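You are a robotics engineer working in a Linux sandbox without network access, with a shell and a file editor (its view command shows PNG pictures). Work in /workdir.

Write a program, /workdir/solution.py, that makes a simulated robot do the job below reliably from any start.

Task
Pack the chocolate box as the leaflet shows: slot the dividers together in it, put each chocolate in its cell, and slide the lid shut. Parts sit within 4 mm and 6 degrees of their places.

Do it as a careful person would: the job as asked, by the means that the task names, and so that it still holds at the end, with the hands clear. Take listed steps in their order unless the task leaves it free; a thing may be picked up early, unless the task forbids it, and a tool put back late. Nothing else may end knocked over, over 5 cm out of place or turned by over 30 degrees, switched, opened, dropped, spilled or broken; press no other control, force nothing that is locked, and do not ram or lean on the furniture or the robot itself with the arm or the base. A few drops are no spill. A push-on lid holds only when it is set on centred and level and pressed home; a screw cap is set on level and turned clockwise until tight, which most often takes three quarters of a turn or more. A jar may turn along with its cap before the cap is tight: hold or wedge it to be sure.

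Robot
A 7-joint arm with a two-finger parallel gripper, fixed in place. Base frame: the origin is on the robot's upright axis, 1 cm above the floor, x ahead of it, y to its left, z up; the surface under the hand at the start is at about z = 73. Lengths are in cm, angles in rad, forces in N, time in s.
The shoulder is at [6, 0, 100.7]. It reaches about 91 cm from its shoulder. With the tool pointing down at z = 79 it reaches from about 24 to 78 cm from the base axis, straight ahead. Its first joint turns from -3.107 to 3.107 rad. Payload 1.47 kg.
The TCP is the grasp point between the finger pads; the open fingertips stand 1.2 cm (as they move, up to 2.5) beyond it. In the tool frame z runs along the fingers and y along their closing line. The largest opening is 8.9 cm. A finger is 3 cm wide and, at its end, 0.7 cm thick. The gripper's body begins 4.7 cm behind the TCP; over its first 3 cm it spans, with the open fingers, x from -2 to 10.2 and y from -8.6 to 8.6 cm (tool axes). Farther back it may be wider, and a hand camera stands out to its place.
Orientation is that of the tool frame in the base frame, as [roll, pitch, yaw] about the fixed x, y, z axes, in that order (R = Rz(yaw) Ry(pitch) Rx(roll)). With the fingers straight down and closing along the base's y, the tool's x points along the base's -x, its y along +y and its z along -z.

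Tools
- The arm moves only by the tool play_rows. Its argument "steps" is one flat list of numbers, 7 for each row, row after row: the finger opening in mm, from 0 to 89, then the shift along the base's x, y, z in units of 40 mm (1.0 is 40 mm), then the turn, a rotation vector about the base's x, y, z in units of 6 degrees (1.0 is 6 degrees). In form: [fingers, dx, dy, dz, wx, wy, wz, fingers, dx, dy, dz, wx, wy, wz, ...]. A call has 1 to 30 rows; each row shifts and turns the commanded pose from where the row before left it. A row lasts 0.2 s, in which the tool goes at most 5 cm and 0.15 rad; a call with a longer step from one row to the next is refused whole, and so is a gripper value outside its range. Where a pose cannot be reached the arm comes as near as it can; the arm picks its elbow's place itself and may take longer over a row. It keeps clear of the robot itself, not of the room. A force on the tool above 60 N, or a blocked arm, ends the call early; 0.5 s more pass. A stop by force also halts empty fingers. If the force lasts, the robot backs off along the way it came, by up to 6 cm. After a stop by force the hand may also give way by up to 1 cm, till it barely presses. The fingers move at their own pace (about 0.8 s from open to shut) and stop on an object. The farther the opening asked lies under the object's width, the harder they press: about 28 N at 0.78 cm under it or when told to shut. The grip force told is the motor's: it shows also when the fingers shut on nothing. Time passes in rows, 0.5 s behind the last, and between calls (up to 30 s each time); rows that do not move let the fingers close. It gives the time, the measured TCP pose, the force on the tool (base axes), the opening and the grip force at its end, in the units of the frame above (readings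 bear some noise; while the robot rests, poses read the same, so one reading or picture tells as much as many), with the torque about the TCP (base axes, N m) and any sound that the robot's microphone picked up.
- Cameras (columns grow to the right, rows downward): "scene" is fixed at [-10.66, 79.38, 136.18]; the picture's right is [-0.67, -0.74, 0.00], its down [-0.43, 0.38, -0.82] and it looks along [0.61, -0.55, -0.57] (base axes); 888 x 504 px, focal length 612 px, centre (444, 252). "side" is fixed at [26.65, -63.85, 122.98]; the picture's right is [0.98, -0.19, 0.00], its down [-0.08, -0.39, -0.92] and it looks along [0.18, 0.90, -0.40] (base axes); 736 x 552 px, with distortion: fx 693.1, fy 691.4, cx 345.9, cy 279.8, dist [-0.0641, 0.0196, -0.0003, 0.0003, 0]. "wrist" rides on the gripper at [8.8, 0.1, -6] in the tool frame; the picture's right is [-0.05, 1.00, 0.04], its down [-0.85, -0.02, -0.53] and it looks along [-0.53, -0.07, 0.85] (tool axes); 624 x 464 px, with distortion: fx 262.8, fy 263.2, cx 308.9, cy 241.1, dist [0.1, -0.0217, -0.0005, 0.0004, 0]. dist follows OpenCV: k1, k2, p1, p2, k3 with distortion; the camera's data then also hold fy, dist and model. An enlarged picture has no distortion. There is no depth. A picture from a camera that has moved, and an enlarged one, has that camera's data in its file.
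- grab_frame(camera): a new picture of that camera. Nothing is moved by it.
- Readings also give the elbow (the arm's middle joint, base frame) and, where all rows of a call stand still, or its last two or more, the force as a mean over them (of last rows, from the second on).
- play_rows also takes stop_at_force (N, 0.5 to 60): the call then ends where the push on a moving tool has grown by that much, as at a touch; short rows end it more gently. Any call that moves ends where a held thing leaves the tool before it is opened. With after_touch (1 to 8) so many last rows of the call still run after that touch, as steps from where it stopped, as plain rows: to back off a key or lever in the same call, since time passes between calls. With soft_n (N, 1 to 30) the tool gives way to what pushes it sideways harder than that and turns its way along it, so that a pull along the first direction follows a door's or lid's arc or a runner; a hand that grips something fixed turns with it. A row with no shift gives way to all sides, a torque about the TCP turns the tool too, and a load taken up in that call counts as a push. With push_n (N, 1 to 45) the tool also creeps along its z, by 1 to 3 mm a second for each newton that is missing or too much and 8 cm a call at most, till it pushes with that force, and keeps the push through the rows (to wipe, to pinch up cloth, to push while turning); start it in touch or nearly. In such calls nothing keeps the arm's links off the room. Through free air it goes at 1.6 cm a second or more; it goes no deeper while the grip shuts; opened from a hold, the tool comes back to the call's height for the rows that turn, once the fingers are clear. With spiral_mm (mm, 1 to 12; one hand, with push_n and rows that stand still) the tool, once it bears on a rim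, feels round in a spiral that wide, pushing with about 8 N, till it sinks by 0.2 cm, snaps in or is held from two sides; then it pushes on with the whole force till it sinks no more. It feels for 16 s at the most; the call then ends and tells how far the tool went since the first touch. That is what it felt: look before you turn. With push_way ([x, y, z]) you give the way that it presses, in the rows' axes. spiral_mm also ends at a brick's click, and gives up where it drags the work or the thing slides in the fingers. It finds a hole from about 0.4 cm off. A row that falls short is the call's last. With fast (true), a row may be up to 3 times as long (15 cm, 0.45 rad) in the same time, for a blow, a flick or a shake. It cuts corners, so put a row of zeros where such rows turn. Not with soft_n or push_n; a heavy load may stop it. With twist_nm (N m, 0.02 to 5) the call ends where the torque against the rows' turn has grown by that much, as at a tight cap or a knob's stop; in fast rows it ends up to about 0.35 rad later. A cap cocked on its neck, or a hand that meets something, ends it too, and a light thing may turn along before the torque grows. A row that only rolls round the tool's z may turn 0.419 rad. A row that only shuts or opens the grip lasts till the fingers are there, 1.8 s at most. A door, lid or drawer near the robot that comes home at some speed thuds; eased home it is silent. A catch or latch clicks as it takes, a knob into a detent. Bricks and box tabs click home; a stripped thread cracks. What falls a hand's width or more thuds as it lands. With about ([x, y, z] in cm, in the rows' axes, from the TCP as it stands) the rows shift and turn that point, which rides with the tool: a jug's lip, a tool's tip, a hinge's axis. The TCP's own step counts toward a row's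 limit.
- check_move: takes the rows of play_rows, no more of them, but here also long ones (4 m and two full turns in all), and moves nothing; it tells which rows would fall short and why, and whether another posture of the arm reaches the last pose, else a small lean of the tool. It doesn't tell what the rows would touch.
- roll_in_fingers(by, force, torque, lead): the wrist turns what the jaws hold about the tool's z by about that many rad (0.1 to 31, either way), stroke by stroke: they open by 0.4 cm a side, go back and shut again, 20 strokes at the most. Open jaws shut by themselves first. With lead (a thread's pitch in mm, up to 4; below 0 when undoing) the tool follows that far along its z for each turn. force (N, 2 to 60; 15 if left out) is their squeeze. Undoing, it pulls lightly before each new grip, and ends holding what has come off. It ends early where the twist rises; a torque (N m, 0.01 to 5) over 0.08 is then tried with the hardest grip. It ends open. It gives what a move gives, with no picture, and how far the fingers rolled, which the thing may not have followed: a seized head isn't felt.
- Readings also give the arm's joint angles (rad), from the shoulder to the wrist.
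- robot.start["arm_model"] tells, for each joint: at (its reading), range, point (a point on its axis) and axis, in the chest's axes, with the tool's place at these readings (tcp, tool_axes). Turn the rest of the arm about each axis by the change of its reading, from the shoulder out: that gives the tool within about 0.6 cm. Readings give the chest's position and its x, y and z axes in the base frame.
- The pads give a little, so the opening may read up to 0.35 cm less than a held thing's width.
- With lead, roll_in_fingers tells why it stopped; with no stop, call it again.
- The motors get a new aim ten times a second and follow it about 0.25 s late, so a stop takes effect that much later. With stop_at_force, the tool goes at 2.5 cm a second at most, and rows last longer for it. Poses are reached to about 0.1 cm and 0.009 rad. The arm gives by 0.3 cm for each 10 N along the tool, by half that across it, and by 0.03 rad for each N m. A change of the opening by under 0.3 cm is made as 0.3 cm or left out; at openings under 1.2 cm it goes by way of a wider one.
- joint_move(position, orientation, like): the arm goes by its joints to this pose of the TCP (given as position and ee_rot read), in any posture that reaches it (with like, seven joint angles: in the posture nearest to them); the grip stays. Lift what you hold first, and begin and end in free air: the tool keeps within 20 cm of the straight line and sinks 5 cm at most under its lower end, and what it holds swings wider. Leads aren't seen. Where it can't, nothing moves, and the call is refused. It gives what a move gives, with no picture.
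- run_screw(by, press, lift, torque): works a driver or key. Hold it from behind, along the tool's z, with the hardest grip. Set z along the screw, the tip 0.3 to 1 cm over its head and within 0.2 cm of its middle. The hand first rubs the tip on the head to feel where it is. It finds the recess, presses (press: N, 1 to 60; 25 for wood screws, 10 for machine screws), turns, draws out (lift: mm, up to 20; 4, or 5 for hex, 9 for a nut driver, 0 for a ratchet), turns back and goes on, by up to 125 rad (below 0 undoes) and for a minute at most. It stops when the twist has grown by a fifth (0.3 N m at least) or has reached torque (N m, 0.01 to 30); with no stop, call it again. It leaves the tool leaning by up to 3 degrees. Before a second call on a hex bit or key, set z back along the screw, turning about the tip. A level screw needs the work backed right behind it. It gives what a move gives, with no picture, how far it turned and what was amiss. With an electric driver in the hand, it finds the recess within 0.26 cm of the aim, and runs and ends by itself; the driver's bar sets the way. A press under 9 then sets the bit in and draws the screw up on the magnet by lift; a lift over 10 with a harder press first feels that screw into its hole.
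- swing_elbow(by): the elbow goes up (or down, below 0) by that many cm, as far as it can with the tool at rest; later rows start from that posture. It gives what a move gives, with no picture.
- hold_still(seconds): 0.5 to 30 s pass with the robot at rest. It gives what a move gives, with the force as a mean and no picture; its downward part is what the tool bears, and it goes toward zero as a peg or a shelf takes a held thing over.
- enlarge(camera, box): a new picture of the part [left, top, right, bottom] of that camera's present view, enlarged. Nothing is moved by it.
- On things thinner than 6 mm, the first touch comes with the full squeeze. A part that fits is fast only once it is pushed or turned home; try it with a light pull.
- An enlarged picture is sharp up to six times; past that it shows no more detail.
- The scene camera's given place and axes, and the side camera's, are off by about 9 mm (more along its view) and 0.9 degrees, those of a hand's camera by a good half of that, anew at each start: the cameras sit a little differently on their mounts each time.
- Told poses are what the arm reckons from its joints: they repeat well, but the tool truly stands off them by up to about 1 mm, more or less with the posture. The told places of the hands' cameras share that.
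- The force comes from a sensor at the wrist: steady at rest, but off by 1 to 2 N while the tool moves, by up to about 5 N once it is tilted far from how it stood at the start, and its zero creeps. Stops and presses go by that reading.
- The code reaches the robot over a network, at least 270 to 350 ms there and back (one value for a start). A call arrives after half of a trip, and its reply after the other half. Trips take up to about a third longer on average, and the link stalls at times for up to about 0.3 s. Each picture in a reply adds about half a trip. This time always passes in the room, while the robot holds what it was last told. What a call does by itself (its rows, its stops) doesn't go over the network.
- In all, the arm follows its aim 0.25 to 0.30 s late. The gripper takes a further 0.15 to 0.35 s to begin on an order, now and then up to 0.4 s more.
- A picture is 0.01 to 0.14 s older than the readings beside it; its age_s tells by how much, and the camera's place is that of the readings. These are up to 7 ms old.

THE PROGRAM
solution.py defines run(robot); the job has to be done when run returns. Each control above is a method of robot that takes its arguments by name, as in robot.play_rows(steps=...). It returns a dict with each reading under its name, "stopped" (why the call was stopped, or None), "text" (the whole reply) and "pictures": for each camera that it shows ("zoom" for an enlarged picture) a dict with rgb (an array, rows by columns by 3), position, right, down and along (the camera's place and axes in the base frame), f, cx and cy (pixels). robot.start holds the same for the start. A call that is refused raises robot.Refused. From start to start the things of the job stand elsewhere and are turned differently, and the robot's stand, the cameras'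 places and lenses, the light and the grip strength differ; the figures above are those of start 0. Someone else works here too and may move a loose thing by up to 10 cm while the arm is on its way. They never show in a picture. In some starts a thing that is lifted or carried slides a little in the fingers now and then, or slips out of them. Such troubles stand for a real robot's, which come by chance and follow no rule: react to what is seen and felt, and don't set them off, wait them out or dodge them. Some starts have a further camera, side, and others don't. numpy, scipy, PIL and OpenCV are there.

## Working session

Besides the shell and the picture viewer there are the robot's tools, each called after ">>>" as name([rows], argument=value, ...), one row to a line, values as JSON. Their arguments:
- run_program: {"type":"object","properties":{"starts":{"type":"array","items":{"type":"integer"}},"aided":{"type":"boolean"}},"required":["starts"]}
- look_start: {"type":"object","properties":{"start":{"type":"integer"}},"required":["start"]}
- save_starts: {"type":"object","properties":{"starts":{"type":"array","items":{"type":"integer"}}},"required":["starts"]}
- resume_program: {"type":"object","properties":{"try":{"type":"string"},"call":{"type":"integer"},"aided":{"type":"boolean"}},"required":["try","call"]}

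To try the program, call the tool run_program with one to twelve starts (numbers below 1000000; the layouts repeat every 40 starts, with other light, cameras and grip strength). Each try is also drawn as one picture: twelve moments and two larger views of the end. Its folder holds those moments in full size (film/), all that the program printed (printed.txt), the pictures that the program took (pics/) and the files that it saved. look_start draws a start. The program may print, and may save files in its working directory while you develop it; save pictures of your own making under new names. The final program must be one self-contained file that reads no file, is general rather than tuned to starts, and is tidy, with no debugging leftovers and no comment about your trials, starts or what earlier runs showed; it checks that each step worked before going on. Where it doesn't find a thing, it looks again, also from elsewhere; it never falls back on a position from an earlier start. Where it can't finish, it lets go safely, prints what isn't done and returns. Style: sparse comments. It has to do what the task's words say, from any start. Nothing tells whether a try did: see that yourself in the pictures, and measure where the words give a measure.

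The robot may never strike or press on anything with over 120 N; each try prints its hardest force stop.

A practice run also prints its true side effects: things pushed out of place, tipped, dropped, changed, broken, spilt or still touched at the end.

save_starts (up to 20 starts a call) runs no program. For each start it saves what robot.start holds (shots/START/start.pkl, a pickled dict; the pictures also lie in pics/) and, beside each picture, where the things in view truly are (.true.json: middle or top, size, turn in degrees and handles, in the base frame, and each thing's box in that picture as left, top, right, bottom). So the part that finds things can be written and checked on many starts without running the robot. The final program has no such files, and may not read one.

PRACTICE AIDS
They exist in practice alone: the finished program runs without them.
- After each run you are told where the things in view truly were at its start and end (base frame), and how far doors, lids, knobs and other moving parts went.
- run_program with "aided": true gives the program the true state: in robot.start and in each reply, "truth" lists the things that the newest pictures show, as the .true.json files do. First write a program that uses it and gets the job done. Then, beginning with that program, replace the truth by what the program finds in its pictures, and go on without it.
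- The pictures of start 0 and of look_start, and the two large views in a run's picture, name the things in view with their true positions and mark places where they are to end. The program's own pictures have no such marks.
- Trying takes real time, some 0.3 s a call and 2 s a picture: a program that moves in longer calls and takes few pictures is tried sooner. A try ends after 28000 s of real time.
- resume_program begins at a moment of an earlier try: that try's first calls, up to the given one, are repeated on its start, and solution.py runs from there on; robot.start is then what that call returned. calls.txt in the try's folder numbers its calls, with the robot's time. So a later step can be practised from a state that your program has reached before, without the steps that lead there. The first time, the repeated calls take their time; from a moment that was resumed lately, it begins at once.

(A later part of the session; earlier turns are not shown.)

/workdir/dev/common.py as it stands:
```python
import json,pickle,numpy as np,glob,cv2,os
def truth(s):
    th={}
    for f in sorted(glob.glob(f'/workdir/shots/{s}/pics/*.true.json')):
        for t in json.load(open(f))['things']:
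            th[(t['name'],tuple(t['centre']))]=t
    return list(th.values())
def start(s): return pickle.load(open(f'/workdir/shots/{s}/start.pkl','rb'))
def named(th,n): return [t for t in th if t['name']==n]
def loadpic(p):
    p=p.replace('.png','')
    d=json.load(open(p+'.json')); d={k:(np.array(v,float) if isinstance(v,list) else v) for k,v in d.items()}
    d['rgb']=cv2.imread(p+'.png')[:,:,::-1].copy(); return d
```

```bash
cd /workdir && cat src/j_job.py src/g_dividers.py src/g_fallen.py
```

```text
# ---------------------------------------------------------------- the bench

def around(pose, half, margin, height=0.0):
    return pose(lattice((-half[0] - margin, half[0] + margin), (-half[1] - margin, half[1] + margin), (height,)))


class Bench:
    """What is known of the work place, and the handling that all steps share."""

    def __init__(self, robot):
        self.arm = Arm(robot)
        self.eyes = Eyes(self.arm)
        scene = self.eyes.camera("scene")
        self.middle = self.arm.bearing(scene.on_level([scene.centre], self.arm.table)[0])
        self.overview, self.box, self.scale, self.kinds, self.source = [], None, 0.96, None, None
        self.watching = []

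    def survey(self, shift=0.0, radius=62):
        """Looks down on the table from three high places."""
        arm, views = self.arm, []
        arm.asked = WIDE
        arm.lift_elbow(3)
        bearings = self.middle + (shift + vec(-30, 0, 30)) * DEG
        for bearing in bearings[::1 if arm.bearing(arm.pose.p) < bearings[1] else -1]:
            spot = flat(arm.shoulder) + radius * toward(bearing) + arm.table * Z
            with suppress(Trouble):
                views.append(self.eyes.look_from(ring(spot, 60), 50, off=22 * DEG))
        self.overview = views
        return views

    def surveys(self):
        """The overview at hand, then fresh ones from other places."""
        if self.overview:
            yield self.overview
        for shift, radius in ((0, 62), (15, 48), (-35, 60), (35, 60)):
            if self.survey(shift, radius):
                yield self.overview

    def read_leaflet(self):
        arm, eyes = self.arm, self.eyes

        def charts(view):
            readings = (read_chart(view, *guess) for guess in chart_guesses(view, arm.table, arm.shoulder))
            return filter(None, readings)

        fixed = [eyes.camera(name) for name in eyes.fixed]
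        for view in itertools.chain(fixed, itertools.chain.from_iterable(self.surveys())):
            for pose, size, _ in charts(view):
                arm.leaflet = pose, size * SHEET_SPAN
                close = eyes.look_from(ring(pose.p, 20), 46, -0.45 * toward(arm.bearing(pose.p)), off=8 * DEG)
                for pose, size, self.kinds in charts(close):
                    arm.leaflet = pose, size * SHEET_SPAN
                    return
        raise Trouble("the leaflet's chart cannot be read")

    def measure_box(self):
        """Finds the box, and by it the kit's scale, the table's height and the wrist camera's place."""
        arm, eyes = self.arm, self.eyes
        for overview in self.surveys():
            fits = [box_in([view], arm.table, view.on_level([view.centre], arm.table)[0], 36, self.scale, 2.0)
                    for view in overview]
            box, score = strongest(fits)
            if score < 0.45:
                continue
            box = level(flat(box.p) + arm.table * Z, box.yaw)
            corners, bearing = around(box, BOX_HALF, 2, 3), arm.bearing(box.p)
            views = [eyes.look_from(corners, distance, turn(Z * bearing) @ slant, bearing + yaw)
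                     for distance, slant, yaw in ((36, 0 * Z, -1.2), (17, -0.45 * Y, -0.5), (16, 0.4 * X, 0),
                                                  (30, 0.45 * Y, 0.5), (20, 0 * Z, 1.3))]
            _, box, scale, score = strongest(calibrate(views + overview, pose, self.scale, 1.5)
                                             for pose in (box, box.reversed()))
            note('calibration', score, scale * 19.6, box.p, box.yaw / DEG, _.p)
            if score > 0.6:
                correction, self.box, self.scale, _ = calibrate(views + overview, self.touched(box, scale), scale, 0.02)
                note('recalibration', _, self.scale * 19.6, self.box.p, correction.p)
                arm.table, eyes.correction["wrist"] = self.box.p[2], correction
                self.overview = [view.placed(view.pose @ correction) for view in overview]
                return
        raise Trouble("the box cannot be found")

    def touched(self, box, scale):
        """The box's pose with its height set right by a touch on its floor."""
        arm = self.arm
        poses = [box @ Pose(spot + fingertip(1.9) * Z, pointing_down(yaw)) for yaw in np.arange(4) * math.pi / 2
                 for spot in scale * lattice((-5, 0, 5), (0,), (BOX_FLOOR,))]
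        with suppress(Trouble):
            pose = cheapest([(arm.effort(pose) + 0.1 * pose.gap(arm.pose)[1], pose) for pose in poses], "")
            self.hover(pose, 1.9)
            if not arm.feel(pose.moved(0.6 * Z)):
                free = arm.weigh()
                arm.feel(pose.moved(-0.3 * Z), 25, 0.3)
                if arm.weigh() - free > 1.5:
                    note('touch', arm.pose.p - pose.p, arm.reply['force'][2] - free)
                    return box.moved((arm.pose.p - pose.p) * Z)
        return box

    def track_box(self, view, outline=BOX_RIM, enough=0.62):
        """Updates the box's place from a view; False if it is not where it was."""
        fits = [fit(outline, self.scale, self.box.moved(x * self.box.x), [view], (0.5, 0.5, 0.1, 0, 0, 0.04))
                for x in (0, -0.7, 0.7, -1.4, -2.1, -2.8)]
        box, score = strongest(fits) if strongest(fits)[1] > fits[0][1] + 0.12 else fits[0]
        note('box', score, box.p - self.box.p, level=2)
        if score > enough:
            self.box = box
        return score > enough

    def look_at_box(self, slant=0 * Z, distance=20, beyond=0.0):
        """A close view of the box, which is searched for if it has been moved."""
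        for attempt in range(3):
            corners = around(self.box.moved(beyond / 2 * self.box.x), BOX_HALF + beyond / 2 * X, 1, 3)
            bearing = self.arm.bearing(self.box.p)
            yaw = bearing + (wrap(heading(self.box.y) - bearing, math.pi) if beyond else 0)
            view = self.eyes.look_from(corners, distance, self.box.R @ slant, yaw, (22 if beyond else 18) * DEG)
            if self.track_box(view, BOX_SIDES, 0.7) if beyond else self.track_box(view):
                return view
            wide = self.eyes.look_from(ring(self.box.p, 24), 36 + 6 * attempt)
            box, score = box_in([wide], self.arm.table, self.box.p, 14 + 6 * attempt, self.scale)
            note('box searched', score, box.p - self.box.p)
            if score > 0.5:
                self.box = box if box.x @ self.box.x > 0 else box.reversed()
        raise Trouble("the box has gone out of sight")

    def afar(self, name, beyond):
        return self.eyes.look(around(self.box.moved(beyond / 2 * self.box.x), BOX_HALF + beyond / 2 * X, 4, 4), name)

    def from_afar(self, beyond=0.0):
        """Views by those fixed cameras that see the box well enough to have their places corrected by it."""
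        eyes, views, self.watching = self.eyes, [], []
        for name in eyes.fixed:
            view = self.afar(name, beyond)
            pose, score = aligned(view, self.box, self.scale)
            note('aligned', name, score, view.pose.inv()(pose.p), level=2)
            if score > 0.65:
                eyes.correction[name] = eyes.correction[name] @ view.pose.inv() @ pose
                views.append(view.placed(pose))
                self.watching.append(name)
        return views

    def shoved(self):
        """How far the box has given way along its length, as the fixed cameras see it."""
        before = self.box
        views = [self.afar(name, 10) for name in self.watching]
        fits = [fit(BOX_RIM, self.scale, before.moved(-back * before.x), [view], (0.5, 0.5, 0, 0, 0, 0.05))
                for view in views for back in np.arange(-3, 3.6, 0.35)]
        self.box, score = strongest([(before, 0.55)] + fits)
        note('shoved', score, before.inv()(self.box.p), wrap(self.box.yaw - before.yaw) / DEG)
        return (before.p - self.box.p) @ before.x

    def in_box(self, points, margin=0.0):
        return (abs(self.box.inv()(points)) < BOX_HALF + margin)[..., :2].all(-1)

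    def box_points(self):
        return BOX_RIM.at(self.box, self.scale).points

    def hover(self, pose, opening):
        """Brings the empty hand over a grip."""
        arm = self.arm
        arm.rise(CARRY)
        arm.asked = opening
        arm.travel(self.above(pose, HOVER))

    def carry_to_box(self, place, height=None):
        """Brings the hand over a pose given in the box's frame, and follows the box if it has been moved."""
        def view():
            pose = self.box @ place
            if norm(flat(pose.p - self.arm.pose.p)) > 1:
                self.arm.travel(self.above(pose, CARRY), 3.0)
            if height:
                self.arm.line(pose.moved(height * Z))
            return self.eyes.look()

        seen = view()
        if not self.track_box(seen):
            self.look_at_box()
            seen = view()
            self.track_box(seen)
        return seen

    def above(self, pose, height):
        return pose.moved((self.arm.table + height - pose.p[2]) * Z)

    def take(self, pose, width, closed=0.0, slack=0.35, short=0.3):
        """Goes down from over the grip, shuts the fingers and checks what is between them."""
        arm, opening = self.arm, self.arm.asked
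        arm.settle(self.above(pose, arm.pose.p[2] - arm.table), 0.07, 4)
        if arm.feel(pose, 4.5) and arm.pose.p[2] > pose.p[2] + short:
            raise Trouble("the fingers met something on the way down")
        self.source = arm.pose, opening
        arm.jaws(closed)
        note('took', arm.opening, width, arm.reply['finger_force'], arm.pose.p - pose.p, level=2)
        if abs(arm.opening - width) > slack or arm.reply["finger_force"] < 1.2:
            raise Trouble("the fingers did not get hold of the part")

    def drag(self, spots, shift):
        """Draws a flat part along under the shut fingertips, set on one of the spots."""
        arm = self.arm
        yaws = arm.bearing(spots[0]) + np.arange(-2, 2) * 45 * DEG
        poses = [(lean + 0.2 * norm(spot - spots[0]), pose) for spot in spots for lean, pose in grips(spot, 0, yaws)]
        pose = cheapest([(cost + arm.effort(pose, self.above(pose, HOVER)) + 0.1 * abs(arm.posture(pose)[2]), pose)
                         for cost, pose in poses if finger_room(pose, 0, self.box_points()) > 0.1],
                        "the part is out of reach")
        self.hover(pose, 0)
        arm.feel(pose.moved(-1.5 * Z), 3)
        arm.play(arm.steps(arm.pose, arm.pose.moved(shift), 0.5), push_n=4, push_way=[0, 0, -1])
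        note('dragged', shift, arm.reply['force'], arm.reply['stopped'])

    def let_go(self, opening):
        self.source, self.arm.load = None, NO_LOAD
        with suppress(Slipped):
            self.arm.jaws(opening)

    def put_back(self):
        """Returns what the fingers hold to where it came from and lifts the hand."""
        arm = self.arm
        if self.source:
            pose, opening = self.source
            try:
                if arm.pose.gap(pose)[0] > 0.5:
                    arm.rise(CARRY, 1.0)
                    arm.travel(self.above(pose, CARRY), 2.5)
                    arm.settle(self.above(pose, HOVER))
                    arm.feel(pose)
            except Trouble as trouble:
                print(f"While putting a part back: {trouble}.")
            self.let_go(opening)
        arm.rise(CARRY)


# ---------------------------------------------------------------- finding dividers
# A divider's frame lies in the middle of its top edge, with x along it and z up.

def divider_top(length, sides=True, ends=True):
    if length == LONG:
        stops = sorted([-LONG / 2, LONG / 2] + [x + side for x in SLOTS for side in (-0.28, 0.28)])
    else:
        stops = [0.08 - SHORT / 2, SHORT / 2 - 0.08]
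    edges, half = [], DIVIDER_THICK / 2
    for start, end in zip(stops[::2], stops[1::2]):
        if sides:
            edges += [(vec(start + 0.1, half, 0), vec(end - 0.1, half, 0), -Y)]
        if ends:
            edges += [(vec(x, 0, 0), vec(x, 0.1, 0), way) for x, way in ((start, X), (end, -X))]
    return Outline.of(mirrored(edges, Y), 0.4)


def divider_silhouette(length, scale, pose, view):
    half, axes = scale * vec(length, DIVIDER_THICK, DIVIDER_HIGH) / 2, np.eye(3)
    middle = pose.moved(-half[2] * pose.z)
    eye, edges = middle.inv()(view.pose.p), []
    for front, back in itertools.product([*axes, *-axes], repeat=2):
        if front @ back == 0 and front @ eye > abs(front) @ half and back @ eye <= abs(back) @ half:
            spot, along = (front + back) * half, np.cross(front, back)
            inward, reach = unit(np.cross(along, spot - eye)), along * np.maximum(half - 0.25, 0.1)
            edges.append((spot - reach, spot + reach, inward))
    return Outline.of(edges, 0.35, "tone").at(middle)


def fit_divider(views, length, scale, pose):
    """A standing divider's pose and support."""
    slack = 0.2, 0.2, 0.3, 0, 0.05, 0.03
    pose, _ = fit(divider_top(length, ends=False), scale, pose, views, slack, (0.25, 0.2, 0.15))
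    pose, ends = fit(divider_top(length, sides=False), scale, pose, views, (1, 0, 0, 0, 0, 0), (0.8, 0.5, 0.3))
    pose, whole = fit(divider_top(length), scale, pose, views, slack, (0.2, 0.15, 0.1))
    sightings = sum(view.shows(divider_top(length).at(pose, scale).points) for view in views)
    seen = np.mean(sightings > 0) ** 3 * min(1.0, 2.5 * np.mean(sightings > 1))
    return pose, seen * whole * (0.5 + 0.5 * ends) * min(1.0, 1.5 * shine(views, pose, length * scale))


def held_divider(close, afar, length, scale, part, pivot):
    """The pose of a divider that may have slid in its own plane or turned about the pivot."""
    def turned(degrees):
        pose = part @ Pose(pivot, turn(Y * degrees * DEG)) @ Pose(-pivot)
        shifts = lattice(np.arange(-8, 9) / 10, (0,), np.arange(-8, 5) / 10) @ pose.R.T
        strength = np.mean([edge_strength(view, divider_silhouette(length, scale, pose, view), shifts)
                            for view in afar], 0) - 0.05 * np.linalg.norm(shifts, axis=1) - abs(degrees) / 200
        return pose.moved(shifts[strength.argmax()]), strength.max()

    def scene(x):
        pose = guess.nudged(x)
        return ([(close, divider_top(length).at(pose, scale))]
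                + [(view, outline.at(pose @ guess.inv())) for view, outline in zip(afar, outlines)])

    guess = strongest([(part, 0.3)] + [turned(degrees) for degrees in np.arange(-15, 16) if afar])[0]
    outlines = [divider_silhouette(length, scale, guess, view) for view in afar]
    best = adjust(scene, (0.3, 0.1, 0.15, 0, 0.02, 0.01), (0.3, 0.2, 0.15, 0.1))
    return guess.nudged(best), support(scene(best)[:1])


def shine(views, pose, length):
    """How bright a divider's top edge is, against the brightest wood close by."""
    along = np.linspace(-0.47, 0.47, 24) * length
    shares = []
    for view in views:
        wood = view.sample(view.wood, pose(lattice(along, np.linspace(-1.5, 1.5, 21)))).reshape(24, 21)
        wood = wood[np.isfinite(wood[:, 10])]
        if len(wood) > 5:
            low, high = np.nanpercentile(wood, (10, 96))
            shares.append((np.percentile(wood[:, 10], 25) - low) / (high - low + 20))
    return min(shares, default=0.0)


def dividers_in(views, centre, radius, table, scale, lengths):
    """Pairs of length and pose of the dividers that stand within the radius."""
    plan, found = Plan(centre, radius, 0.12), []
    heights = table + scale * (DIVIDER_HIGH + vec(0, 0.6, 1.5))

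    def taken(pose):
        return any((abs(other.inv()(pose.p)) < (size * scale / 2 + 2, 0.3, 9)).all() for size, other in found)

    for length in sorted(set(lengths), reverse=True):
        yaws = np.arange(0, 180, 27 / length) * DEG
        fits = []
        for guess in plan.search(views, divider_top(length), scale, heights, yaws, 60, 0.3):
            if not taken(guess) and len(fits) < 6 * lengths.count(length) + 4:
                fits.append(fit_divider(views, length, scale, guess))
        for pose, score in sorted(fits, key=lambda pair: -pair[1]):
            wanted = sum(size == length for size, _ in found) < lengths.count(length)
            if DEBUG and not taken(pose): print('%.2f'%score,end='* ' if wanted and score>.5 else ' ')
            if wanted and score > 0.45 and not taken(pose):
                found.append((length, pose))
    return found


def wooden(view):
    r, g, _ = np.moveaxis(view.colour, 2, 0)
    warmth = (r - g) / (r + g + 20)
    return np.float32(warmth > np.median(warmth) + 0.05)


def woodwork(views, centre, table):
    """Points at the heights of the divider block at which no view shows the bare table."""
    plan = Plan(centre, 20, 0.3)
    points = np.vstack([plan.ground + (table + height) * Z for height in (0.6, 1.2)])
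    return points[np.fmin.reduce([view.sample(wooden(view), points) for view in views]) > 0.5]


def clutter(views, centre, table, known):
    """Places with many wooden edges, apart from the known ones, the busiest first."""
    plan, busy = Plan(centre, 65, 0.25), 0
    for view in views:
        edges = np.hypot(*np.gradient(view.wood))
        layer = wooden(view) * edges / (edges + 10)
        busy = np.maximum(busy, cv2.GaussianBlur(np.nan_to_num(plan.picture(view, layer, table + 2)), (0, 0), 12))
    for point, radius in known:
        busy[np.linalg.norm(plan.ground - flat(point), axis=2) < radius] = 0
    return [plan.ground[at] + (table + 3) * Z for at in plan.peaks(busy, 4, 12)]


# A face's frame lies in its middle, with z out of the divider and y towards the top edge.

def divider_face(length, width=DIVIDER_HIGH):
    x, y = length / 2, width / 2
    return Outline.of(mirrored([(vec(0.3 - x, y, 0), vec(x - 0.3, y, 0), -Y)], Y)
                      + 2 * mirrored([(vec(x, 0.3 - y, 0), vec(x, y - 0.3, 0), -X)], X))


def looks_like_face(views, face, length, scale):
    """Near 1 for evenly bright wood that stops at both ends and is dark at the notches."""
    def wood(points):
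        return np.vstack([view.sample(view.wood, face(scale * points)) for view in views])

    def typical(values, rank=50):
        return float(np.nanpercentile(np.append(values, 0), rank))

    def dip(spots):
        rows = wood(spots[:, None] + lattice(np.arange(-6, 7) / 10, (0,)))
        return typical(1 - rows[:, 4:9].min(1) / np.maximum(rows[:, [0, -1]].min(1), 20))

    notches = lattice(SLOTS, (0.4, 0.7, 1.0)) if length == LONG else lattice((0,), (-0.4, -0.7, -1.0))
    stations = [-length / 2 - 0.8, *np.linspace(0.6 - length / 2, length / 2 - 0.6, 4), length / 2 + 0.8]
    before, *inside, after = (typical(wood(lattice((x,), np.linspace(-1, 1, 5))), 78) for x in stations)
    bright = max(typical(wood(lattice(stations, np.linspace(-3, 3, 41))), 95), 20)
    lit = typical(wood(lattice(stations[1:-1], np.linspace(-1, 1, 5)))) / (0.3 + 0.5 * face.z[2])
    marks = ((dip(notches) - abs(dip(-notches))) / 0.12, min(min(inside) / 0.55, lit) / bright,
             0.8 + min(inside[0] - before, inside[-1] - after) / bright / 0.6,
             np.mean([view.shows(face.p) for view in views]))
    return np.prod(np.clip(marks, 0, 1) ** (1, 3, 1, 1))


def fallen_in(views, centre, radius, table, scale):
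    """Pairs of length and face of the dividers that lie or lean within the radius."""
    plan, fits, found = Plan(centre, radius + 6, 0.3), [], []
    for length, roll in itertools.product((LONG, SHORT), (0, 0.6, 1.0)):
        outline = divider_face(length, DIVIDER_HIGH * math.cos(roll))
        heights, yaws = table + np.arange(0.3, 5.2, 0.8), np.arange(0, 180, 50 / length) * DEG
        for guess in plan.search(views, outline, scale, heights, yaws, 8, 1.0):
            for angle in {roll, -roll}:
                pose, score = fit(divider_face(length), scale, guess @ Pose(R=turn(X * angle)), views,
                                  (1, 1, 1, 0.4, 0.2, 0.1), (0.9, 0.7, 0.5, 0.4, 0.25, 0.15, 0.1))
                fits += [(score * looks_like_face(views, face, length, scale), length, face)
                         for face in (pose, pose.reversed())]
    for score, length, face in sorted(fits, key=lambda row: -row[0] - row[1] / 30):
        taken = any((abs(other.inv()(face.p)) < (max(size, length) / 2, 1.1, 2.2 if size == length else 0.7)).all()
                    for size, other in found)
        if score > 0.55 and not taken:
            found.append((length, face))
            if DEBUG: face.score = score
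    return found
```

```bash
cd /workdir && cat src/a_base.py src/b_arm.py src/c_w.py src/d_kit.py
```

```text
"""Packs the chocolate box: dividers, chocolates as the leaflet's chart shows, then the lid."""
import copy
import itertools
import math
from contextlib import suppress

import cv2
import numpy as np
from scipy import ndimage
from scipy.spatial.transform import Rotation

X, Y, Z = np.eye(3)
DEG = math.pi / 180


class Trouble(Exception):
    """A step that did not work."""


# ---------------------------------------------------------------- geometry

def vec(*values):
    return np.array(values, float)


def unit(v):
    return v / (np.linalg.norm(v, axis=-1, keepdims=True) + 1e-12)


def norm(v):
    return float(np.linalg.norm(v))


def flat(v):
    return v * vec(1, 1, 0)


def wrap(angle, period=2 * math.pi):
    return (angle + period / 2) % period - period / 2


def heading(v):
    return math.atan2(v[1], v[0])


def toward(angle):
    return np.stack([np.cos(angle), np.sin(angle), np.zeros_like(angle)], -1)


def turn(rotvec):
    return cv2.Rodrigues(np.asarray(rotvec, float))[0]


def turn_of(matrix):
    return Rotation.from_matrix(matrix).as_rotvec()


def turn_between(a, b):
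    axis = np.cross(a, b)
    return unit(axis) * math.atan2(norm(axis), a @ b)


def lattice(xs, ys, zs=(0,)):
    return np.array(list(itertools.product(xs, ys, zs)), float)


def ring(centre, radius, count=16):
    return centre + radius * toward(np.arange(count) * 2 * math.pi / count)


class Pose:
    """A rigid placement; `a @ b` chains placements and `a(points)` maps points."""

    def __init__(self, p=(0, 0, 0), R=np.eye(3)):
        self.p, self.R = np.array(p, float), np.array(R, float)
        self.x, self.y, self.z = self.R.T

    def __matmul__(self, other):
        return Pose(self(other.p), self.R @ other.R)

    def __call__(self, points):
        return np.asarray(points, float) @ self.R.T + self.p

    def inv(self):
        return Pose(-self.p @ self.R, self.R.T)

    def moved(self, shift):
        return Pose(self.p + shift, self.R)

    def nudged(self, six):
        return self @ Pose(six[:3], turn(six[3:6]))

    def reversed(self):
        return self @ level((0, 0, 0), math.pi)

    def gap(self, other):
        return norm(self.p - other.p), norm(turn_of(self.R @ other.R.T))

    def blend(self, other, share):
        return Pose(self.p + share * (other.p - self.p),
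                    turn(share * turn_of(other.R @ self.R.T)) @ self.R)

    @property
    def yaw(self):
        return heading(self.x)

    @property
    def tilt(self):
        return math.acos(min(1.0, abs(self.z[2])))


def level(p, yaw):
    return Pose(p, turn(Z * yaw))


def pointing_down(yaw):
    return turn(Z * yaw) @ np.diag([1.0, -1.0, -1.0])


class Outline:
    """Points on a thing's edges, each with a stretch of edge and the way into the thing."""

    def __init__(self, points, along, inward, layer="wood"):
        self.points, self.along, self.inward, self.layer = points, along, inward, layer

    @classmethod
    def of(cls, edges, spacing=0.6, layer="wood"):
        rows = []
        for start, end, inward in edges:
            span = np.subtract(end, start)
            count = max(2, round(norm(span) / spacing))
            rows += [(start + span * (i + 0.5) / count, span / count, inward) for i in range(count)]
        return cls(*np.array(rows, float).transpose(1, 0, 2), layer)

    def at(self, pose, scale=1.0):
        return Outline(pose(self.points * scale), scale * self.along @ pose.R.T,
                       self.inward @ pose.R.T, self.layer)

    def part(self, keep):
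        return Outline(self.points[keep], self.along[keep], self.inward[keep], self.layer)


def mirrored(edges, axis):
    flip = 1 - 2 * axis
    return edges + [tuple(flip * v for v in edge) for edge in edges]


# ---------------------------------------------------------------- the arm

WIDE, HOVER, CARRY = 8.9, 8.8, 10.5
HAND = np.array([(0, 4, 0, 2.2), (0, -4, 0, 2.2), (0, 5.5, -5.5, 3.2), (0, -5.5, -5.5, 3.2),
                 (0, 0, -11, 6.5), (0, 0, -18, 5.5), (0, 0, -26, 7), (10, 0, -7, 3), (-6, 0, -12, 3)])
NO_LOAD = np.zeros((0, 3))


def fingertip(opening):
    """How far the fingertips stand beyond the TCP."""
    return math.sqrt(5.47 ** 2 - ((opening - 1.9) / 2) ** 2) - 2.97


def finger_room(pose, opening, points):
    """How far the points stay from the fingers."""
    x, y, z = np.moveaxis(pose.inv()(points), -1, 0)
    x, y, z = abs(x), abs(y) - opening / 2, z - fingertip(opening)
    plate = np.max([x - 1.5, y - 0.7, z], 0)
    backing = np.max([x - 0.85, y - 1.35 + np.minimum(z + 3.3, 0), z + 0.75], 0)
    return np.minimum(plate, backing).min(-1)


def grips(tip, width, yaws=(0, math.pi)):
    """Tool poses that put the fingertips at this point of a part, each with the cost of its lean."""
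    for yaw, lean in itertools.product(yaws, range(-35, 36, 5)):
        R = pointing_down(yaw) @ turn(Y * lean * DEG)
        yield abs(lean) / 10, Pose(tip - R[:, 2] * fingertip(width), R)


def skewed(pose, degrees):
    """The pose leant across the closing line; a light part follows the pads as it is lifted."""
    return pose @ Pose(2 * Z, turn(X * degrees * DEG)) @ Pose(-2 * Z)


class Slipped(Trouble):
    """The held thing left the fingers."""


class Unreached(Trouble):
    """The arm found no way to a pose."""


class Arm:
    def __init__(self, robot):
        self.robot = robot
        self.update(robot.start)
        self.shoulder = np.add(robot.start["chest position"], robot.start["arm_model"]["point"][1])
        self.asked = WIDE
        self.table = 74.0
        self.leaflet, self.load = None, NO_LOAD

    def ask(self, control, **arguments):
        try:
            self.update(getattr(self.robot, control)(**arguments))
        except self.robot.Refused as refusal:
            raise Unreached(f"the arm refused a move ({refusal})") from None

    def update(self, reply):
        self.reply, self.opening = reply, reply["opening"]
        self.pose = Pose(reply["position"], Rotation.from_euler("xyz", reply["ee_rot"]).as_matrix())

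    def bearing(self, point):
        return heading(point - self.shoulder)

    def radius(self, point):
        return norm(flat(point - self.shoulder))

    def posture(self, pose):
        """With the elbow up: the wrist's distance from the shoulder, its bend and its roll."""
        flange = pose.p - 24.7 * pose.z - self.shoulder
        forearm = flat(flange)
        for _ in range(3):
            side = unit(forearm - pose.z * (forearm @ pose.z))
            wrist = flange - 7.6 * side
            stretch = norm(wrist)
            fold = math.acos(min(1.0, (stretch ** 2 + 35.1 ** 2 - 29.8 ** 2) / (2 * 35.1 * stretch)))
            pitch = math.asin(wrist[2] / stretch) - fold - 0.222
            forearm = math.cos(pitch) * unit(flat(wrist)) + math.sin(pitch) * Z
        bend = math.asin(pose.z @ np.cross(unit(np.cross(Z, wrist)), forearm) * 0.999)
        return stretch, bend, math.atan2(side @ pose.y, side @ pose.x)

    def room(self, pose):
        """The hand's distance from the leaflet."""
        if self.leaflet is None:
            return 99.0
        frame, span = self.leaflet
        balls = np.vstack([HAND, np.pad(self.load, ((0, 0), (0, 1)))])
        centres = (pose(balls[:, :3]) - frame.p) @ frame.R
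        return (np.linalg.norm(centres - np.clip(centres, *span), axis=1) - balls[:, 3]).min()

    def effort(self, *poses):
        """Zero for easy poses, growing for awkward ones, infinite for impossible ones."""
        total = 0.0
        for pose in poses:
            stretch, bend, roll = self.posture(pose)
            room, lowest = self.room(pose), (pose(HAND[2:, :3])[:, 2] - HAND[2:, 3]).min()
            if not (19 < stretch < 64 and self.radius(pose.p) > 26 and bend > 0.25
                    and abs(roll) < 2.75 and room > -1 and lowest > self.table + 3):
                return math.inf
            total += (max(0, stretch - 60) / 4 + max(0, 24 - stretch) / 5 + 3 * max(0, 0.5 - bend)
                      + max(0, abs(roll) - 2.2) + max(0, 3 - room) ** 2)
        return total

    def play(self, poses, **options):
        """Runs through the poses and tells whether something stopped the arm."""
        for first in range(0, len(poses), 30):
            rows, before = [], self.pose
            for pose in poses[first:first + 30]:
                rows += [10 * self.asked, *(pose.p - before.p) / 4,
                         *turn_of(pose.R @ before.R.T) / (6 * DEG)]
                before = pose
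            self.ask("play_rows", steps=[float(v) for v in rows], **options)
            if "left the tool" in (self.reply["stopped"] or ""):
                raise Slipped("the part slipped out of the fingers")
            if self.reply["stopped"] or self.pose.gap(before)[0] > 0.9 or self.pose.gap(before)[1] > 0.03:
                return True
        return False

    def steps(self, start, goal, pace):
        distance, angle = start.gap(goal)
        count = max(1, math.ceil(max(distance / pace, angle / min(0.11, 0.06 * pace))))
        return [start.blend(goal, (i + 1) / count) for i in range(count)]

    def line(self, goal, pace=2.0):
        if self.play(self.steps(self.pose, goal, pace) + [goal]):
            raise Trouble("the arm was held up")

    def feel(self, goal, force=5.0, pace=0.5):
        """Moves slowly and tells whether it touched something on the way."""
        return self.play(self.steps(self.pose, goal, pace), stop_at_force=force)

    def settle(self, goal, tolerance=0.05, lever=8.0):
        """Small corrections fall in the motors' dead band, so each goes by a short detour."""
        for _ in range(6):
            shift, angle = goal.p - self.pose.p, goal.gap(self.pose)[1]
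            if norm(shift * (1, 1, 0.6)) < tolerance and angle * lever < tolerance:
                return
            self.play([goal.nudged(vec(0, 0, 0, 0, 0, 0.02)).moved(0.4 * Z), goal, goal])
            tolerance *= 1.1

    def weigh(self):
        """The upward force on the resting tool."""
        self.ask("hold_still", seconds=0.8)
        return self.reply["force"][2]

    def jaws(self, opening):
        self.asked = min(max(opening, 0.0), WIDE)
        self.play([self.pose])

    def raised(self, pose, height):
        """The pose lifted to this height over the table, and drawn in if the reach ends."""
        goal = pose.moved(max(0.0, self.table + height - pose.p[2]) * Z)
        while self.posture(goal)[0] > max(64.4, self.posture(pose)[0]):
            goal = goal.moved(-0.1 * toward(self.bearing(goal.p)))
        return goal

    def rise(self, height, pace=2.0):
        goal = self.raised(self.pose, height)
        if goal.gap(self.pose)[0] > 0.2:
            self.line(goal, pace)

    def route(self, goal, inward, upward, pace):
        """Poses to the goal by a bowed path, along which the wrist never turns through its stop."""
        def angles(pose):
            lean = turn_between(-Z, pose.z)
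            own = turn(-Z * self.bearing(pose.p))
            return np.r_[own @ lean, heading(own @ turn(-lean) @ pose.x)]

        def at(share):
            p = self.pose.p + share * (goal.p - self.pose.p)
            bearing = self.bearing(p)
            bow = min(1.0, 2 * math.sin(math.pi * share))
            p = p + bow * (upward * Z - min(inward, self.radius(p) - 34) * toward(bearing))
            mixed = first + share * (last - first)
            return Pose(p, turn(Z * bearing) @ turn(mixed[:3]) @ pointing_down(mixed[3]))

        first, last = angles(self.pose), angles(goal)
        shares = np.linspace(0, 1, 61)
        fine = [at(share) for share in shares]
        rows = np.cumsum([0] + [max(np.divide(a.gap(b), (pace, 0.03 * pace))) + 1e-9
                                for a, b in zip(fine, fine[1:])])
        count = math.ceil(rows[-1]) + 2
        speeds = np.minimum(1, np.minimum(np.arange(1, count + 1), np.arange(count, 0, -1)) / 2.5)
        return [at(share) for share in np.interp(np.cumsum(speeds) / speeds.sum(), rows / rows[-1], shares)]

    def travel(self, goal, pace=3.7):
        needed = min(2.0, self.room(self.pose), self.room(goal)) - 0.3
        for inward, upward in ((0, 0), (4, 0), (9, 0), (15, 4), (24, 8)):
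            path = self.route(goal, inward, upward, pace)
            if all(self.room(pose) > needed and self.posture(pose)[0] < 64.5 for pose in path):
                break
        if self.play(path + [goal]):
            if self.reply["stopped"]:
                raise Trouble("the arm met something on its way")
            self.unwind(goal)
        self.lift_elbow(6)

    def unwind(self, goal):
        """Goes to the goal by the joints, well above the table, ending with the elbow up."""
        note('!! unwind', self.reply['joint angles'])
        self.rise(CARRY + 7)
        high = self.raised(goal, CARRY + 7)
        self.ask("joint_move", position=high.p.tolist(),
                 orientation=Rotation.from_matrix(high.R).as_euler("xyz").tolist(),
                 like=[self.bearing(high.p), 0.3, 0, 1.6, 0, 1.2, -self.posture(high)[2]])
        self.line(goal)

    def lift_elbow(self, allowed):
        """Brings the elbow back up once it hangs this far to one side."""
        across = unit(np.cross(Z, self.pose.p - 24.7 * self.pose.z - self.shoulder))
        if abs(across @ (self.reply["elbow"] - self.shoulder)) > allowed:
            with suppress(Trouble):
                self.ask("swing_elbow", by=15)


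class Eyes:
    """The cameras, with the corrections to their told places."""

    def __init__(self, arm):
        self.arm, self.robot = arm, arm.robot
        self.first = dict(self.robot.start["pictures"])
        self.correction = {name: Pose() for name in self.first}
        self.fixed = [name for name in self.first if name != "wrist"]
        self.mount = arm.pose.inv() @ View(self.first["wrist"]).pose

    def camera(self, name):
        view = View(self.first[name], self.correction[name])
        return view.placed(self.arm.pose @ self.mount @ self.correction[name]) if name == "wrist" else view

    def picture(self, points, name):
        if points is not None:
            camera = self.camera(name)
            pixels = np.clip(camera.project(np.array(points)), 0, camera.size)
            share = max((np.ptp(pixels, axis=0) / camera.size).max(), 1 / 6)
            if share < 0.85:
                span = share * camera.size
                corner = np.clip((pixels.min(0) + pixels.max(0) - span) / 2, 0, camera.size - span)
                box = [int(v) for v in (*corner, *corner + span)]
                return self.robot.enlarge(camera=name, box=box)["pictures"]["zoom"]
        return self.robot.grab_frame(camera=name)["pictures"][name]

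    def look(self, points=None, name="wrist"):
        """A new view, enlarged on the points where that gains detail."""
        view = View(self.picture(points, name), self.correction[name])
        half, tip = self.arm.opening / 2, fingertip(self.arm.opening)
        finger = np.vstack([lattice((-1.6, 1.6), (half - 0.12, half + thick), (tip - back,))
                            for thick, back in ((0.9, -0.1), (1.5, 0.7), (4.0, 6.0))])
        for side in (1, -1):
            view.hide(self.arm.pose(finger * (1, side, 1)))
        return view

    def stance(self, target, distance, slant=0 * Z, yaw=None, off=18 * DEG):
        """A tool pose from which the wrist camera sees the target along about -(Z + slant)."""
        arm = self.arm
        outward = toward(arm.bearing(target))
        yaw = heading(outward) if yaw is None else yaw
        options = []
        for back, twist in itertools.product((0, 0.15, 0.3, 0.5, 0.8, 1.2, -0.3), range(-8, 9)):
            way = unit(Z + slant - back * outward)
            R = turn(turn_between(Z, way)) @ pointing_down(yaw + 0.35 * twist) @ turn(Y * off)
            pose = Pose(target + distance * way - R @ self.mount.p, R)
            pose = pose.moved(way * max(0.0, arm.table + 11 - pose.p[2]) / way[2])
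            options.append((arm.effort(pose) + 4 * abs(back) + 0.3 * abs(twist), pose))
        return cheapest(options, "no place to look from")

    def look_from(self, points, distance, slant=0 * Z, yaw=None, off=18 * DEG):
        self.arm.rise(CARRY)
        with suppress(Unreached):
            self.arm.travel(self.stance(np.mean(points, 0), distance, slant, yaw, off))
        return self.look(points)

    def look_twice(self, spot, radius, distance=27, across=None, slant=0.3):
        """Two views of a spot from either side, which together show heights."""
        across = toward(self.arm.bearing(spot) + math.pi / 2) if across is None else across
        nearer = math.copysign(slant, across @ (self.arm.pose.p - spot))
        return [self.look_from(ring(spot, radius), distance, side * across) for side in (nearer, -nearer)]


def cheapest(options, complaint):
    cost, choice = min(options, key=lambda option: option[0], default=(math.inf, None))
    if math.isinf(cost):
        raise Trouble(complaint)
    return choice


# ---------------------------------------------------------------- the kit
# Sizes are those of a kit at scale 1. The box's x points to its open end, the lid's to its handle.

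BOX_HALF, BOX_WALL, BOX_FLOOR, BOX_TOP, GROOVE = vec(9.8, 5.35, 0), 0.75, 0.5, 4.7, 3.7
CELLS = [vec(x, y, BOX_FLOOR) for y in (2.375, -2.375) for x in (6.9, 2.3, -2.3, -6.9)]
SLOTS = 4.6, 0.0, -4.6
LONG, SHORT, DIVIDER_THICK, DIVIDER_HIGH = 17.85, 8.9, 0.3, 2.8
BLOCK_TOP = 1.55
LID_HALF, LID_THICK = vec(9.375, 4.89, 0), 0.4
HANDLE, HANDLE_HALF = vec(8.68, 0, 1.6), vec(0.6, 2.5, 0)

BOX_RIM = Outline.of(mirrored([
    (vec(-9.8, 5.35, 4.7), vec(9.8, 5.35, 4.7), -Y), (vec(-9.05, 4.6, 4.7), vec(8.8, 4.6, 4.7), Y),
    (vec(-9.8, 0, 4.7), vec(-9.8, 5.35, 4.7), X), (vec(-9.05, 0, 4.7), vec(-9.05, 4.6, 4.7), -X),
    (vec(9.8, 0, 3.7), vec(9.8, 3.9, 3.7), -X), (vec(9.05, 0.6, 3.7), vec(9.05, 3.9, 3.7), X),
    (vec(9.8, 4.7, 4.7), vec(9.8, 5.25, 4.7), -X)], Y))
BOX_SIDES = Outline.of(mirrored([(vec(-9.8, 5.35, 4.7), vec(9.8, 5.35, 4.7), -Y)]
                                + 6 * mirrored([(vec(9.8, 4.9, 4.7), vec(9.8, 5.25, 4.7), -X)], X), Y))
LID_FRAME = Outline.of(mirrored([
    (vec(-8.7, 4.89, 0), vec(9.3, 4.89, 0), -Y), (vec(-8.5, 3.99, 0), vec(7.8, 3.99, 0), Y),
    (vec(9.375, 3.3, 0), vec(9.375, 4.89, 0), -X), (vec(7.975, 3.2, 0), vec(7.975, 3.9, 0), X),
    (vec(-9.375, 0, -0.08), vec(-9.375, 4.5, -0.08), X), (vec(-8.625, 0, 0), vec(-8.625, 3.9, 0), -X)], Y))
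LID_ENDS = LID_FRAME.part(LID_FRAME.inward[:, 0] != 0)
LID_WINDOW = [LID_FRAME.part((LID_FRAME.inward @ way > 0) & (LID_FRAME.points @ way > 0)) for way in (X, -X, Y, -Y)]
```

```bash
cd /workdir && cat dev/lib.py && cat dev/n.sh && ls runs | tail -8 && cat src/c_view.py
```

```text
import sys,glob,time
for f in sorted(glob.glob('/workdir/src/[a-y]_*.py')): exec(compile(open(f).read(),f,'exec'))
from common import *
def sheet(ims,nc,out='/workdir/viz/m.png'):
    rows=[]
    for i in range(0,len(ims),nc):
        H=max(m.shape[0] for m in ims[i:i+nc]); rows.append(np.hstack([np.pad(m,((0,H-m.shape[0]+3),(0,3),(0,0))) for m in ims[i:i+nc]]))
    W=max(r.shape[1] for r in rows); cv2.imwrite(out,np.vstack([np.pad(r,((0,0),(0,W-r.shape[1]),(0,0))) for r in rows]))
def draw(v,pts=(),text='',w=480,crop=None):
    im=v.rgb[:,:,::-1].copy(); o=vec(0,0)
    if crop is not None:
        u=v.project(np.array(crop)); a=np.clip(u.min(0),0,v.size-9).astype(int); b=np.clip(u.max(0),a+8,v.size).astype(int); im=im[a[1]:b[1],a[0]:b[0]]; o=a
    k=w/max(im.shape[1],im.shape[0]); im=cv2.resize(im,None,fx=k,fy=k,interpolation=cv2.INTER_AREA if k<1 else cv2.INTER_CUBIC)
    for i,P in enumerate(pts):
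        for u in (v.project(np.array(P).reshape(-1,3))-o+.5)*k-.5:
            if abs(u).max()<5000: cv2.circle(im,tuple(int(round(c*8)) for c in u),9,[(255,0,0),(0,0,255),(255,0,255),(255,255,0),(0,255,0)][i%5],-1,cv2.LINE_AA,3)
    cv2.putText(im,str(text),(3,14),0,.5,(0,0,255),1,cv2.LINE_AA); return im
def ortho(v,pose,xr,yr,ppc,text=''):
    xs=np.arange(xr[0],xr[1],1/ppc); ys=np.arange(yr[1],yr[0],-1/ppc)
    im=np.nan_to_num(v.sample(v.rgb.astype(np.float32),pose(xs[None,:,None]*X+ys[:,None,None]*Y)))[:,:,::-1].astype(np.uint8).copy()
    cv2.putText(im,str(text),(3,14),0,.5,(0,0,255),1,cv2.LINE_AA); return im
def logs():
    for f in ['/workdir/runs/010_start1/log.pkl']+sorted(glob.glob('/workdir/runs/011_*/log.pkl'),key=lambda f:int(f.split('start')[1].split('/')[0])):
        s=int(f.split('start')[1].split('/')[0]); yield s,pickle.load(open(f,'rb'))
def views(log,tag,fix=Pose()): return [View(l['pic'],fix) for l in log if l['tag']==tag]
np.set_printoptions(suppress=True,linewidth=170,precision=3,legacy='1.25')
def cal(s):
    c=pickle.load(open('/workdir/dev/cal.pkl','rb'))[s]; return Pose(c[0],c[1]),Pose(c[2],c[3]),c[4]
class L: pass
def looks(pat,tag='',cam=None):
    for d in sorted(sum([glob.glob('/workdir/runs/%s*/looks.pkl'%p if 'start' not in p else '/workdir/runs/%s/looks.pkl'%p) for p in pat.split(',')],[])):
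        d=d[:-10]; C=pickle.load(open(d+'/calls.pkl','rb')); K=pickle.load(open(d+'/looks.pkl','rb'))
        P=sorted([p for p in glob.glob(d+'/pics/*.png')],key=lambda p:int(os.path.basename(p).split('_')[0]))[-len(K):]
        for k,p in zip(K,P):
            if all(any(t in x for x in k['tags']) for t in tag.split('+')) and cam in (None,k['cam']):
                l=L(); l.__dict__.update(k); l.run=d.split('/')[-1]; l.path=p
                l.view=View(loadpic(p)).placed(Pose(*k['pose'])); l.view.hidden=cv2.imdecode(k['hidden'],0)
                l.box=k['box'] and Pose(*k['box']); l.tool=Pose(*k['tool']); l.truth=C[k['call']-1].get('truth',[]); yield l
for d in /workdir/runs/$1*; do echo $d | cut -d/ -f4; grep -v -E ' box [01]|divider( [123])? 0\.[0-4]| at \[|aligned|calibration|touch| lower | grip \[| hover |lost on purpose|took 0.[23]| gap |scooped 0.[23]| dividers | rest | laid | scoop ' $d/notes.txt | cut -c1-150; done
038_start52
038_start53
039_start51
040_start10
040_start22
040_start3
040_start52
040_start9
# ---------------------------------------------------------------- pictures

class View:
    """A picture together with the place of the camera that took it."""

    def __init__(self, picture, correction=Pose()):
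        self.rgb = picture["rgb"]
        u, _, vt = np.linalg.svd(np.c_[picture["right"], picture["down"], picture["along"]])
        self.pose = Pose(picture["position"], u @ vt) @ correction
        self.focal = vec(picture["f"], picture.get("fy", picture["f"]))
        self.centre = vec(picture["cx"], picture["cy"])
        self.dist = np.array(picture.get("dist", np.zeros(5)), float)
        self.size = vec(*self.rgb.shape[1::-1])
        self.colour = cv2.GaussianBlur(self.rgb.astype(np.float32), (0, 0), 0.7)
        self.wood = self.colour @ np.float32([2, -1, -0.4])
        self.tone = 20 * np.sqrt(self.colour + 4)
        self.ink = -self.colour.min(2)
        self.hidden = np.zeros(self.rgb.shape[:2], np.uint8)

    def hide(self, corners):
        """Leaves out what lies behind the convex body with these corners."""
        pixels = np.clip(self.project(corners), -9999, 9999).astype(np.int32)
        cv2.fillConvexPoly(self.hidden, cv2.convexHull(pixels), 1)

    def placed(self, pose):
        other = copy.copy(self)
        other.pose = pose
        return other

    def project(self, points):
        q = (points - self.pose.p) @ self.pose.R
        x, y = np.moveaxis(q[..., :2] / np.maximum(q[..., 2:], 0.1), -1, 0)
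        k1, k2, p1, p2, k3 = self.dist
        r = np.minimum(x * x + y * y, 2.5)
        gain = 1 + r * (k1 + r * (k2 + r * k3)) + 2 * np.clip(p1 * y + p2 * x, -0.1, 0.1)
        return np.stack([x * gain + p2 * r, y * gain + p1 * r], -1) * self.focal + self.centre

    def rays(self, pixels):
        shown = ((np.asarray(pixels, float) - self.centre) / self.focal).reshape(-1, 1, 2)
        true = cv2.undistortPoints(shown, np.eye(3), self.dist).reshape(-1, 2)
        return np.c_[true, np.ones(len(true))] @ self.pose.R.T

    def on_level(self, pixels, height):
        rays = self.rays(pixels)
        return self.pose.p + rays * (height - self.pose.p[2]) / np.minimum(rays[:, 2:], -1e-3)

    def density(self, points):
        """Pixels to the centimetre at these points."""
        return self.focal[0] / np.maximum((points - self.pose.p) @ self.pose.z, 1)

    def shows(self, points):
        pixels = self.project(points)
        return ((pixels > 1) & (pixels < self.size - 2)).all(-1)

    def read(self, layer, pixels):
        """The layer's values at these pixels; NaN where they are not in view."""
        grid = np.clip(pixels, -9, 9999).astype(np.float32).reshape(len(pixels), -1, 2)
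        values = cv2.remap(layer, grid, None, cv2.INTER_LINEAR, borderValue=(np.nan,) * 4)
        values[cv2.remap(self.hidden, grid, None, cv2.INTER_NEAREST) > 0] = np.nan
        return values.reshape(pixels.shape[:-1] + layer.shape[2:])

    def sample(self, layer, points):
        return self.read(layer, self.project(points))


class Marks:
    """The picture's edges that lie within `reach` cm of an outline's points."""

    def __init__(self, view, outline, reach):
        pixels = view.project(outline.points)
        along = (view.project(outline.points + 0.1 * outline.along) - pixels) * 10
        inward = view.project(outline.points + 0.01 * outline.inward) - pixels
        normal = unit(along[:, ::-1] * (-1, 1))
        self.normal = normal * np.where((inward * normal).sum(1) < 0, -1, 1)[:, None]
        self.density = view.density(outline.points)
        step = np.maximum(reach * self.density, 1.5) / 12
        across = np.arange(-12, 13) * step[:, None]
        half = np.clip(step, 0.8, None)[:, None]

        def profile(offsets):
            spots = (pixels[:, None, None] + offsets[..., None, None] * self.normal[:, None, None]
                     + np.linspace(-0.4, 0.4, 5)[:, None] * along[:, None, None])
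            return view.read(getattr(view, outline.layer), spots).mean(2)

        rise = profile(across + half) - profile(across - half)
        if rise.ndim == 3:
            rise = np.linalg.norm(rise, axis=2)
        self.seen = np.isfinite(rise).all(1)
        rise = np.nan_to_num(rise)
        before, here, after = rise[:, :-2], rise[:, 1:-1], rise[:, 2:]
        peaks = np.where((here >= before) & (here >= after), here, 0)
        best = np.arange(len(rise)), (peaks * (1 - 0.5 * np.linspace(-1, 1, 23) ** 2)).argmax(1)
        fine = 0.5 * (before - after)[best] / np.minimum((before + after - 2 * here)[best], -1e-6)
        self.pixels = pixels + ((best[1] - 11 + fine) * step)[:, None] * self.normal
        self.found = self.seen & (peaks[best] > 5)

    def errors(self, view, outline):
        return ((view.project(outline.points) - self.pixels) * self.normal).sum(1) / self.density


def adjust(scene, slack, reaches):
    """The numbers, each within about its slack, for which scene(numbers) best fits the edges.

    scene(numbers) lists pairs of a view and an outline."""
    slack = np.array(slack, float)
    x = np.zeros(len(slack))
    for reach in reaches:
        marks = [Marks(view, outline, reach) for view, outline in scene(x * slack)]
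        found = np.concatenate([m.found for m in marks])
        noise = np.hypot(reach / 6, 0.25 / np.concatenate([m.density for m in marks]))

        def errors(at):
            pairs = zip(marks, scene(at * slack))
            return np.concatenate([m.errors(*pair) for m, pair in pairs]) * found / noise

        start, base = x, errors(x)
        slopes = np.array([(errors(x + 1e-3 * e) - base) * 1e3 if free else 0 * base
                           for e, free in zip(np.eye(len(x)), slack)])
        for _ in range(8):
            left = base + (x - start) @ slopes
            weighted = slopes / (1 + left ** 2) / 4
            x = x - np.linalg.solve(weighted @ slopes.T + np.eye(len(x)), weighted @ left + x)
    return x * slack


def support(pairs, tolerance=0.085, reach=0.25):
    """The share of the outlines' points in view that lie on an edge."""
    hits = seen = total = 0
    for view, outline in pairs:
        marks = Marks(view, outline, reach)
        near = abs(marks.errors(view, outline)) < np.maximum(tolerance, 0.6 / marks.density)
        hits, seen = hits + (marks.found & near).sum(), seen + marks.seen.sum()
        total += len(near)
    return hits / max(seen, 0.3 * total)


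def fit(outline, scale, pose, views, slack, reaches=(0.6, 0.4, 0.25, 0.15, 0.1)):
    """The pose near the given one at which the outline fits the views, and its support."""
    def scene(x):
        placed = outline.at(pose.nudged(x), scale)
        return [(view, placed) for view in views]

    best = adjust(scene, slack, reaches)
    return pose.nudged(best), support(scene(best))


def edge_strength(view, outline, shifts):
    """For each shift of the outline, how much more the colour changes across it than along it."""
    step = max(0.06, 1 / view.density(outline.points[0]))
    points = outline.points + shifts[:, None]

    def change(way):
        return ((view.sample(view.tone, points + step * way) - view.sample(view.tone, points - step * way)) ** 2).sum(2)

    across, along = change(outline.inward), change(unit(outline.along))
    share = (across - along) / (across + along + 40)
    return np.nansum(share, 1) / np.maximum(np.isfinite(share).sum(1), len(outline.points) / 2)


def strongest(fits):
    return max(fits, key=lambda found: found[-1])


class Plan:
    """A level square grid, for looking at pictures as if from straight above."""

    def __init__(self, centre, radius, cell):
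        self.cell, self.corner = cell, flat(centre) - (radius, radius, 0)
        steps = np.arange(int(2 * radius / cell) + 1) * cell
        self.ground = self.corner + steps[None, :, None] * X + steps[:, None, None] * Y

    def picture(self, view, layer, height):
        return view.sample(layer, self.ground + height * Z)

    def index(self, points):
        """Rows and columns of these points, kept inside the grid."""
        at = np.rint((points - self.corner)[..., 1::-1] / self.cell).astype(int)
        return tuple(np.moveaxis(np.clip(at, 0, len(self.ground) - 1), -1, 0))

    def slopes(self, views, height, soft):
        """The mean direction in which the views turn more wood-coloured."""
        total = count = 0
        for view in views:
            wood = cv2.GaussianBlur(self.picture(view, view.wood, height), (0, 0), 0.7)
            slope = np.dstack(np.gradient(wood)[::-1])
            size = np.linalg.norm(slope, axis=2, keepdims=True)
            total, count = total + np.nan_to_num(slope / (size + soft)), count + np.isfinite(size)
        return np.float32(total / np.maximum(count, 1))

    def match(self, slopes, outline):
        half = int(abs(outline.points[:, :2]).max() / self.cell) + 3
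        stencil = np.zeros((2 * half + 1, 2 * half + 1, 2), np.float32)
        at = outline.points[:, :2] / self.cell + half
        for corner in itertools.product((0, 1), (0, 1)):
            cell = np.floor(at).astype(int) + corner
            share = (1 - abs(at - cell)).prod(1, keepdims=True) / len(at)
            np.add.at(stencil, (cell[:, 1], cell[:, 0]), share * outline.inward[:, :2])
        return sum(cv2.filter2D(slopes[..., i], -1, stencil[..., i], borderType=cv2.BORDER_CONSTANT)
                   for i in (0, 1))

    def peaks(self, score, count, apart):
        top = score == ndimage.maximum_filter(score, int(2 * apart / self.cell) + 1)
        return sorted(zip(*np.nonzero(top & (score > 0))), key=lambda at: -score[at])[:count]

    def search(self, views, outline, scale, heights, yaws, count, apart=2.0, soft=8):
        """The likeliest level poses of an outline whose origin lies at one of these heights."""
        score = np.zeros(self.ground.shape[:2], np.float32)
        choice = np.zeros(score.shape + (2,))
        for height in heights:
            slopes = self.slopes(views, height + scale * np.median(outline.points[:, 2]), soft)
            for yaw in yaws:
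                match = self.match(slopes, outline.at(level((0, 0, 0), yaw), scale))
                choice[match > score] = height, yaw
                score = np.maximum(score, match)
        return [level(self.ground[at] + choice[at][0] * Z, choice[at][1])
                for at in self.peaks(score, count, apart)]
```

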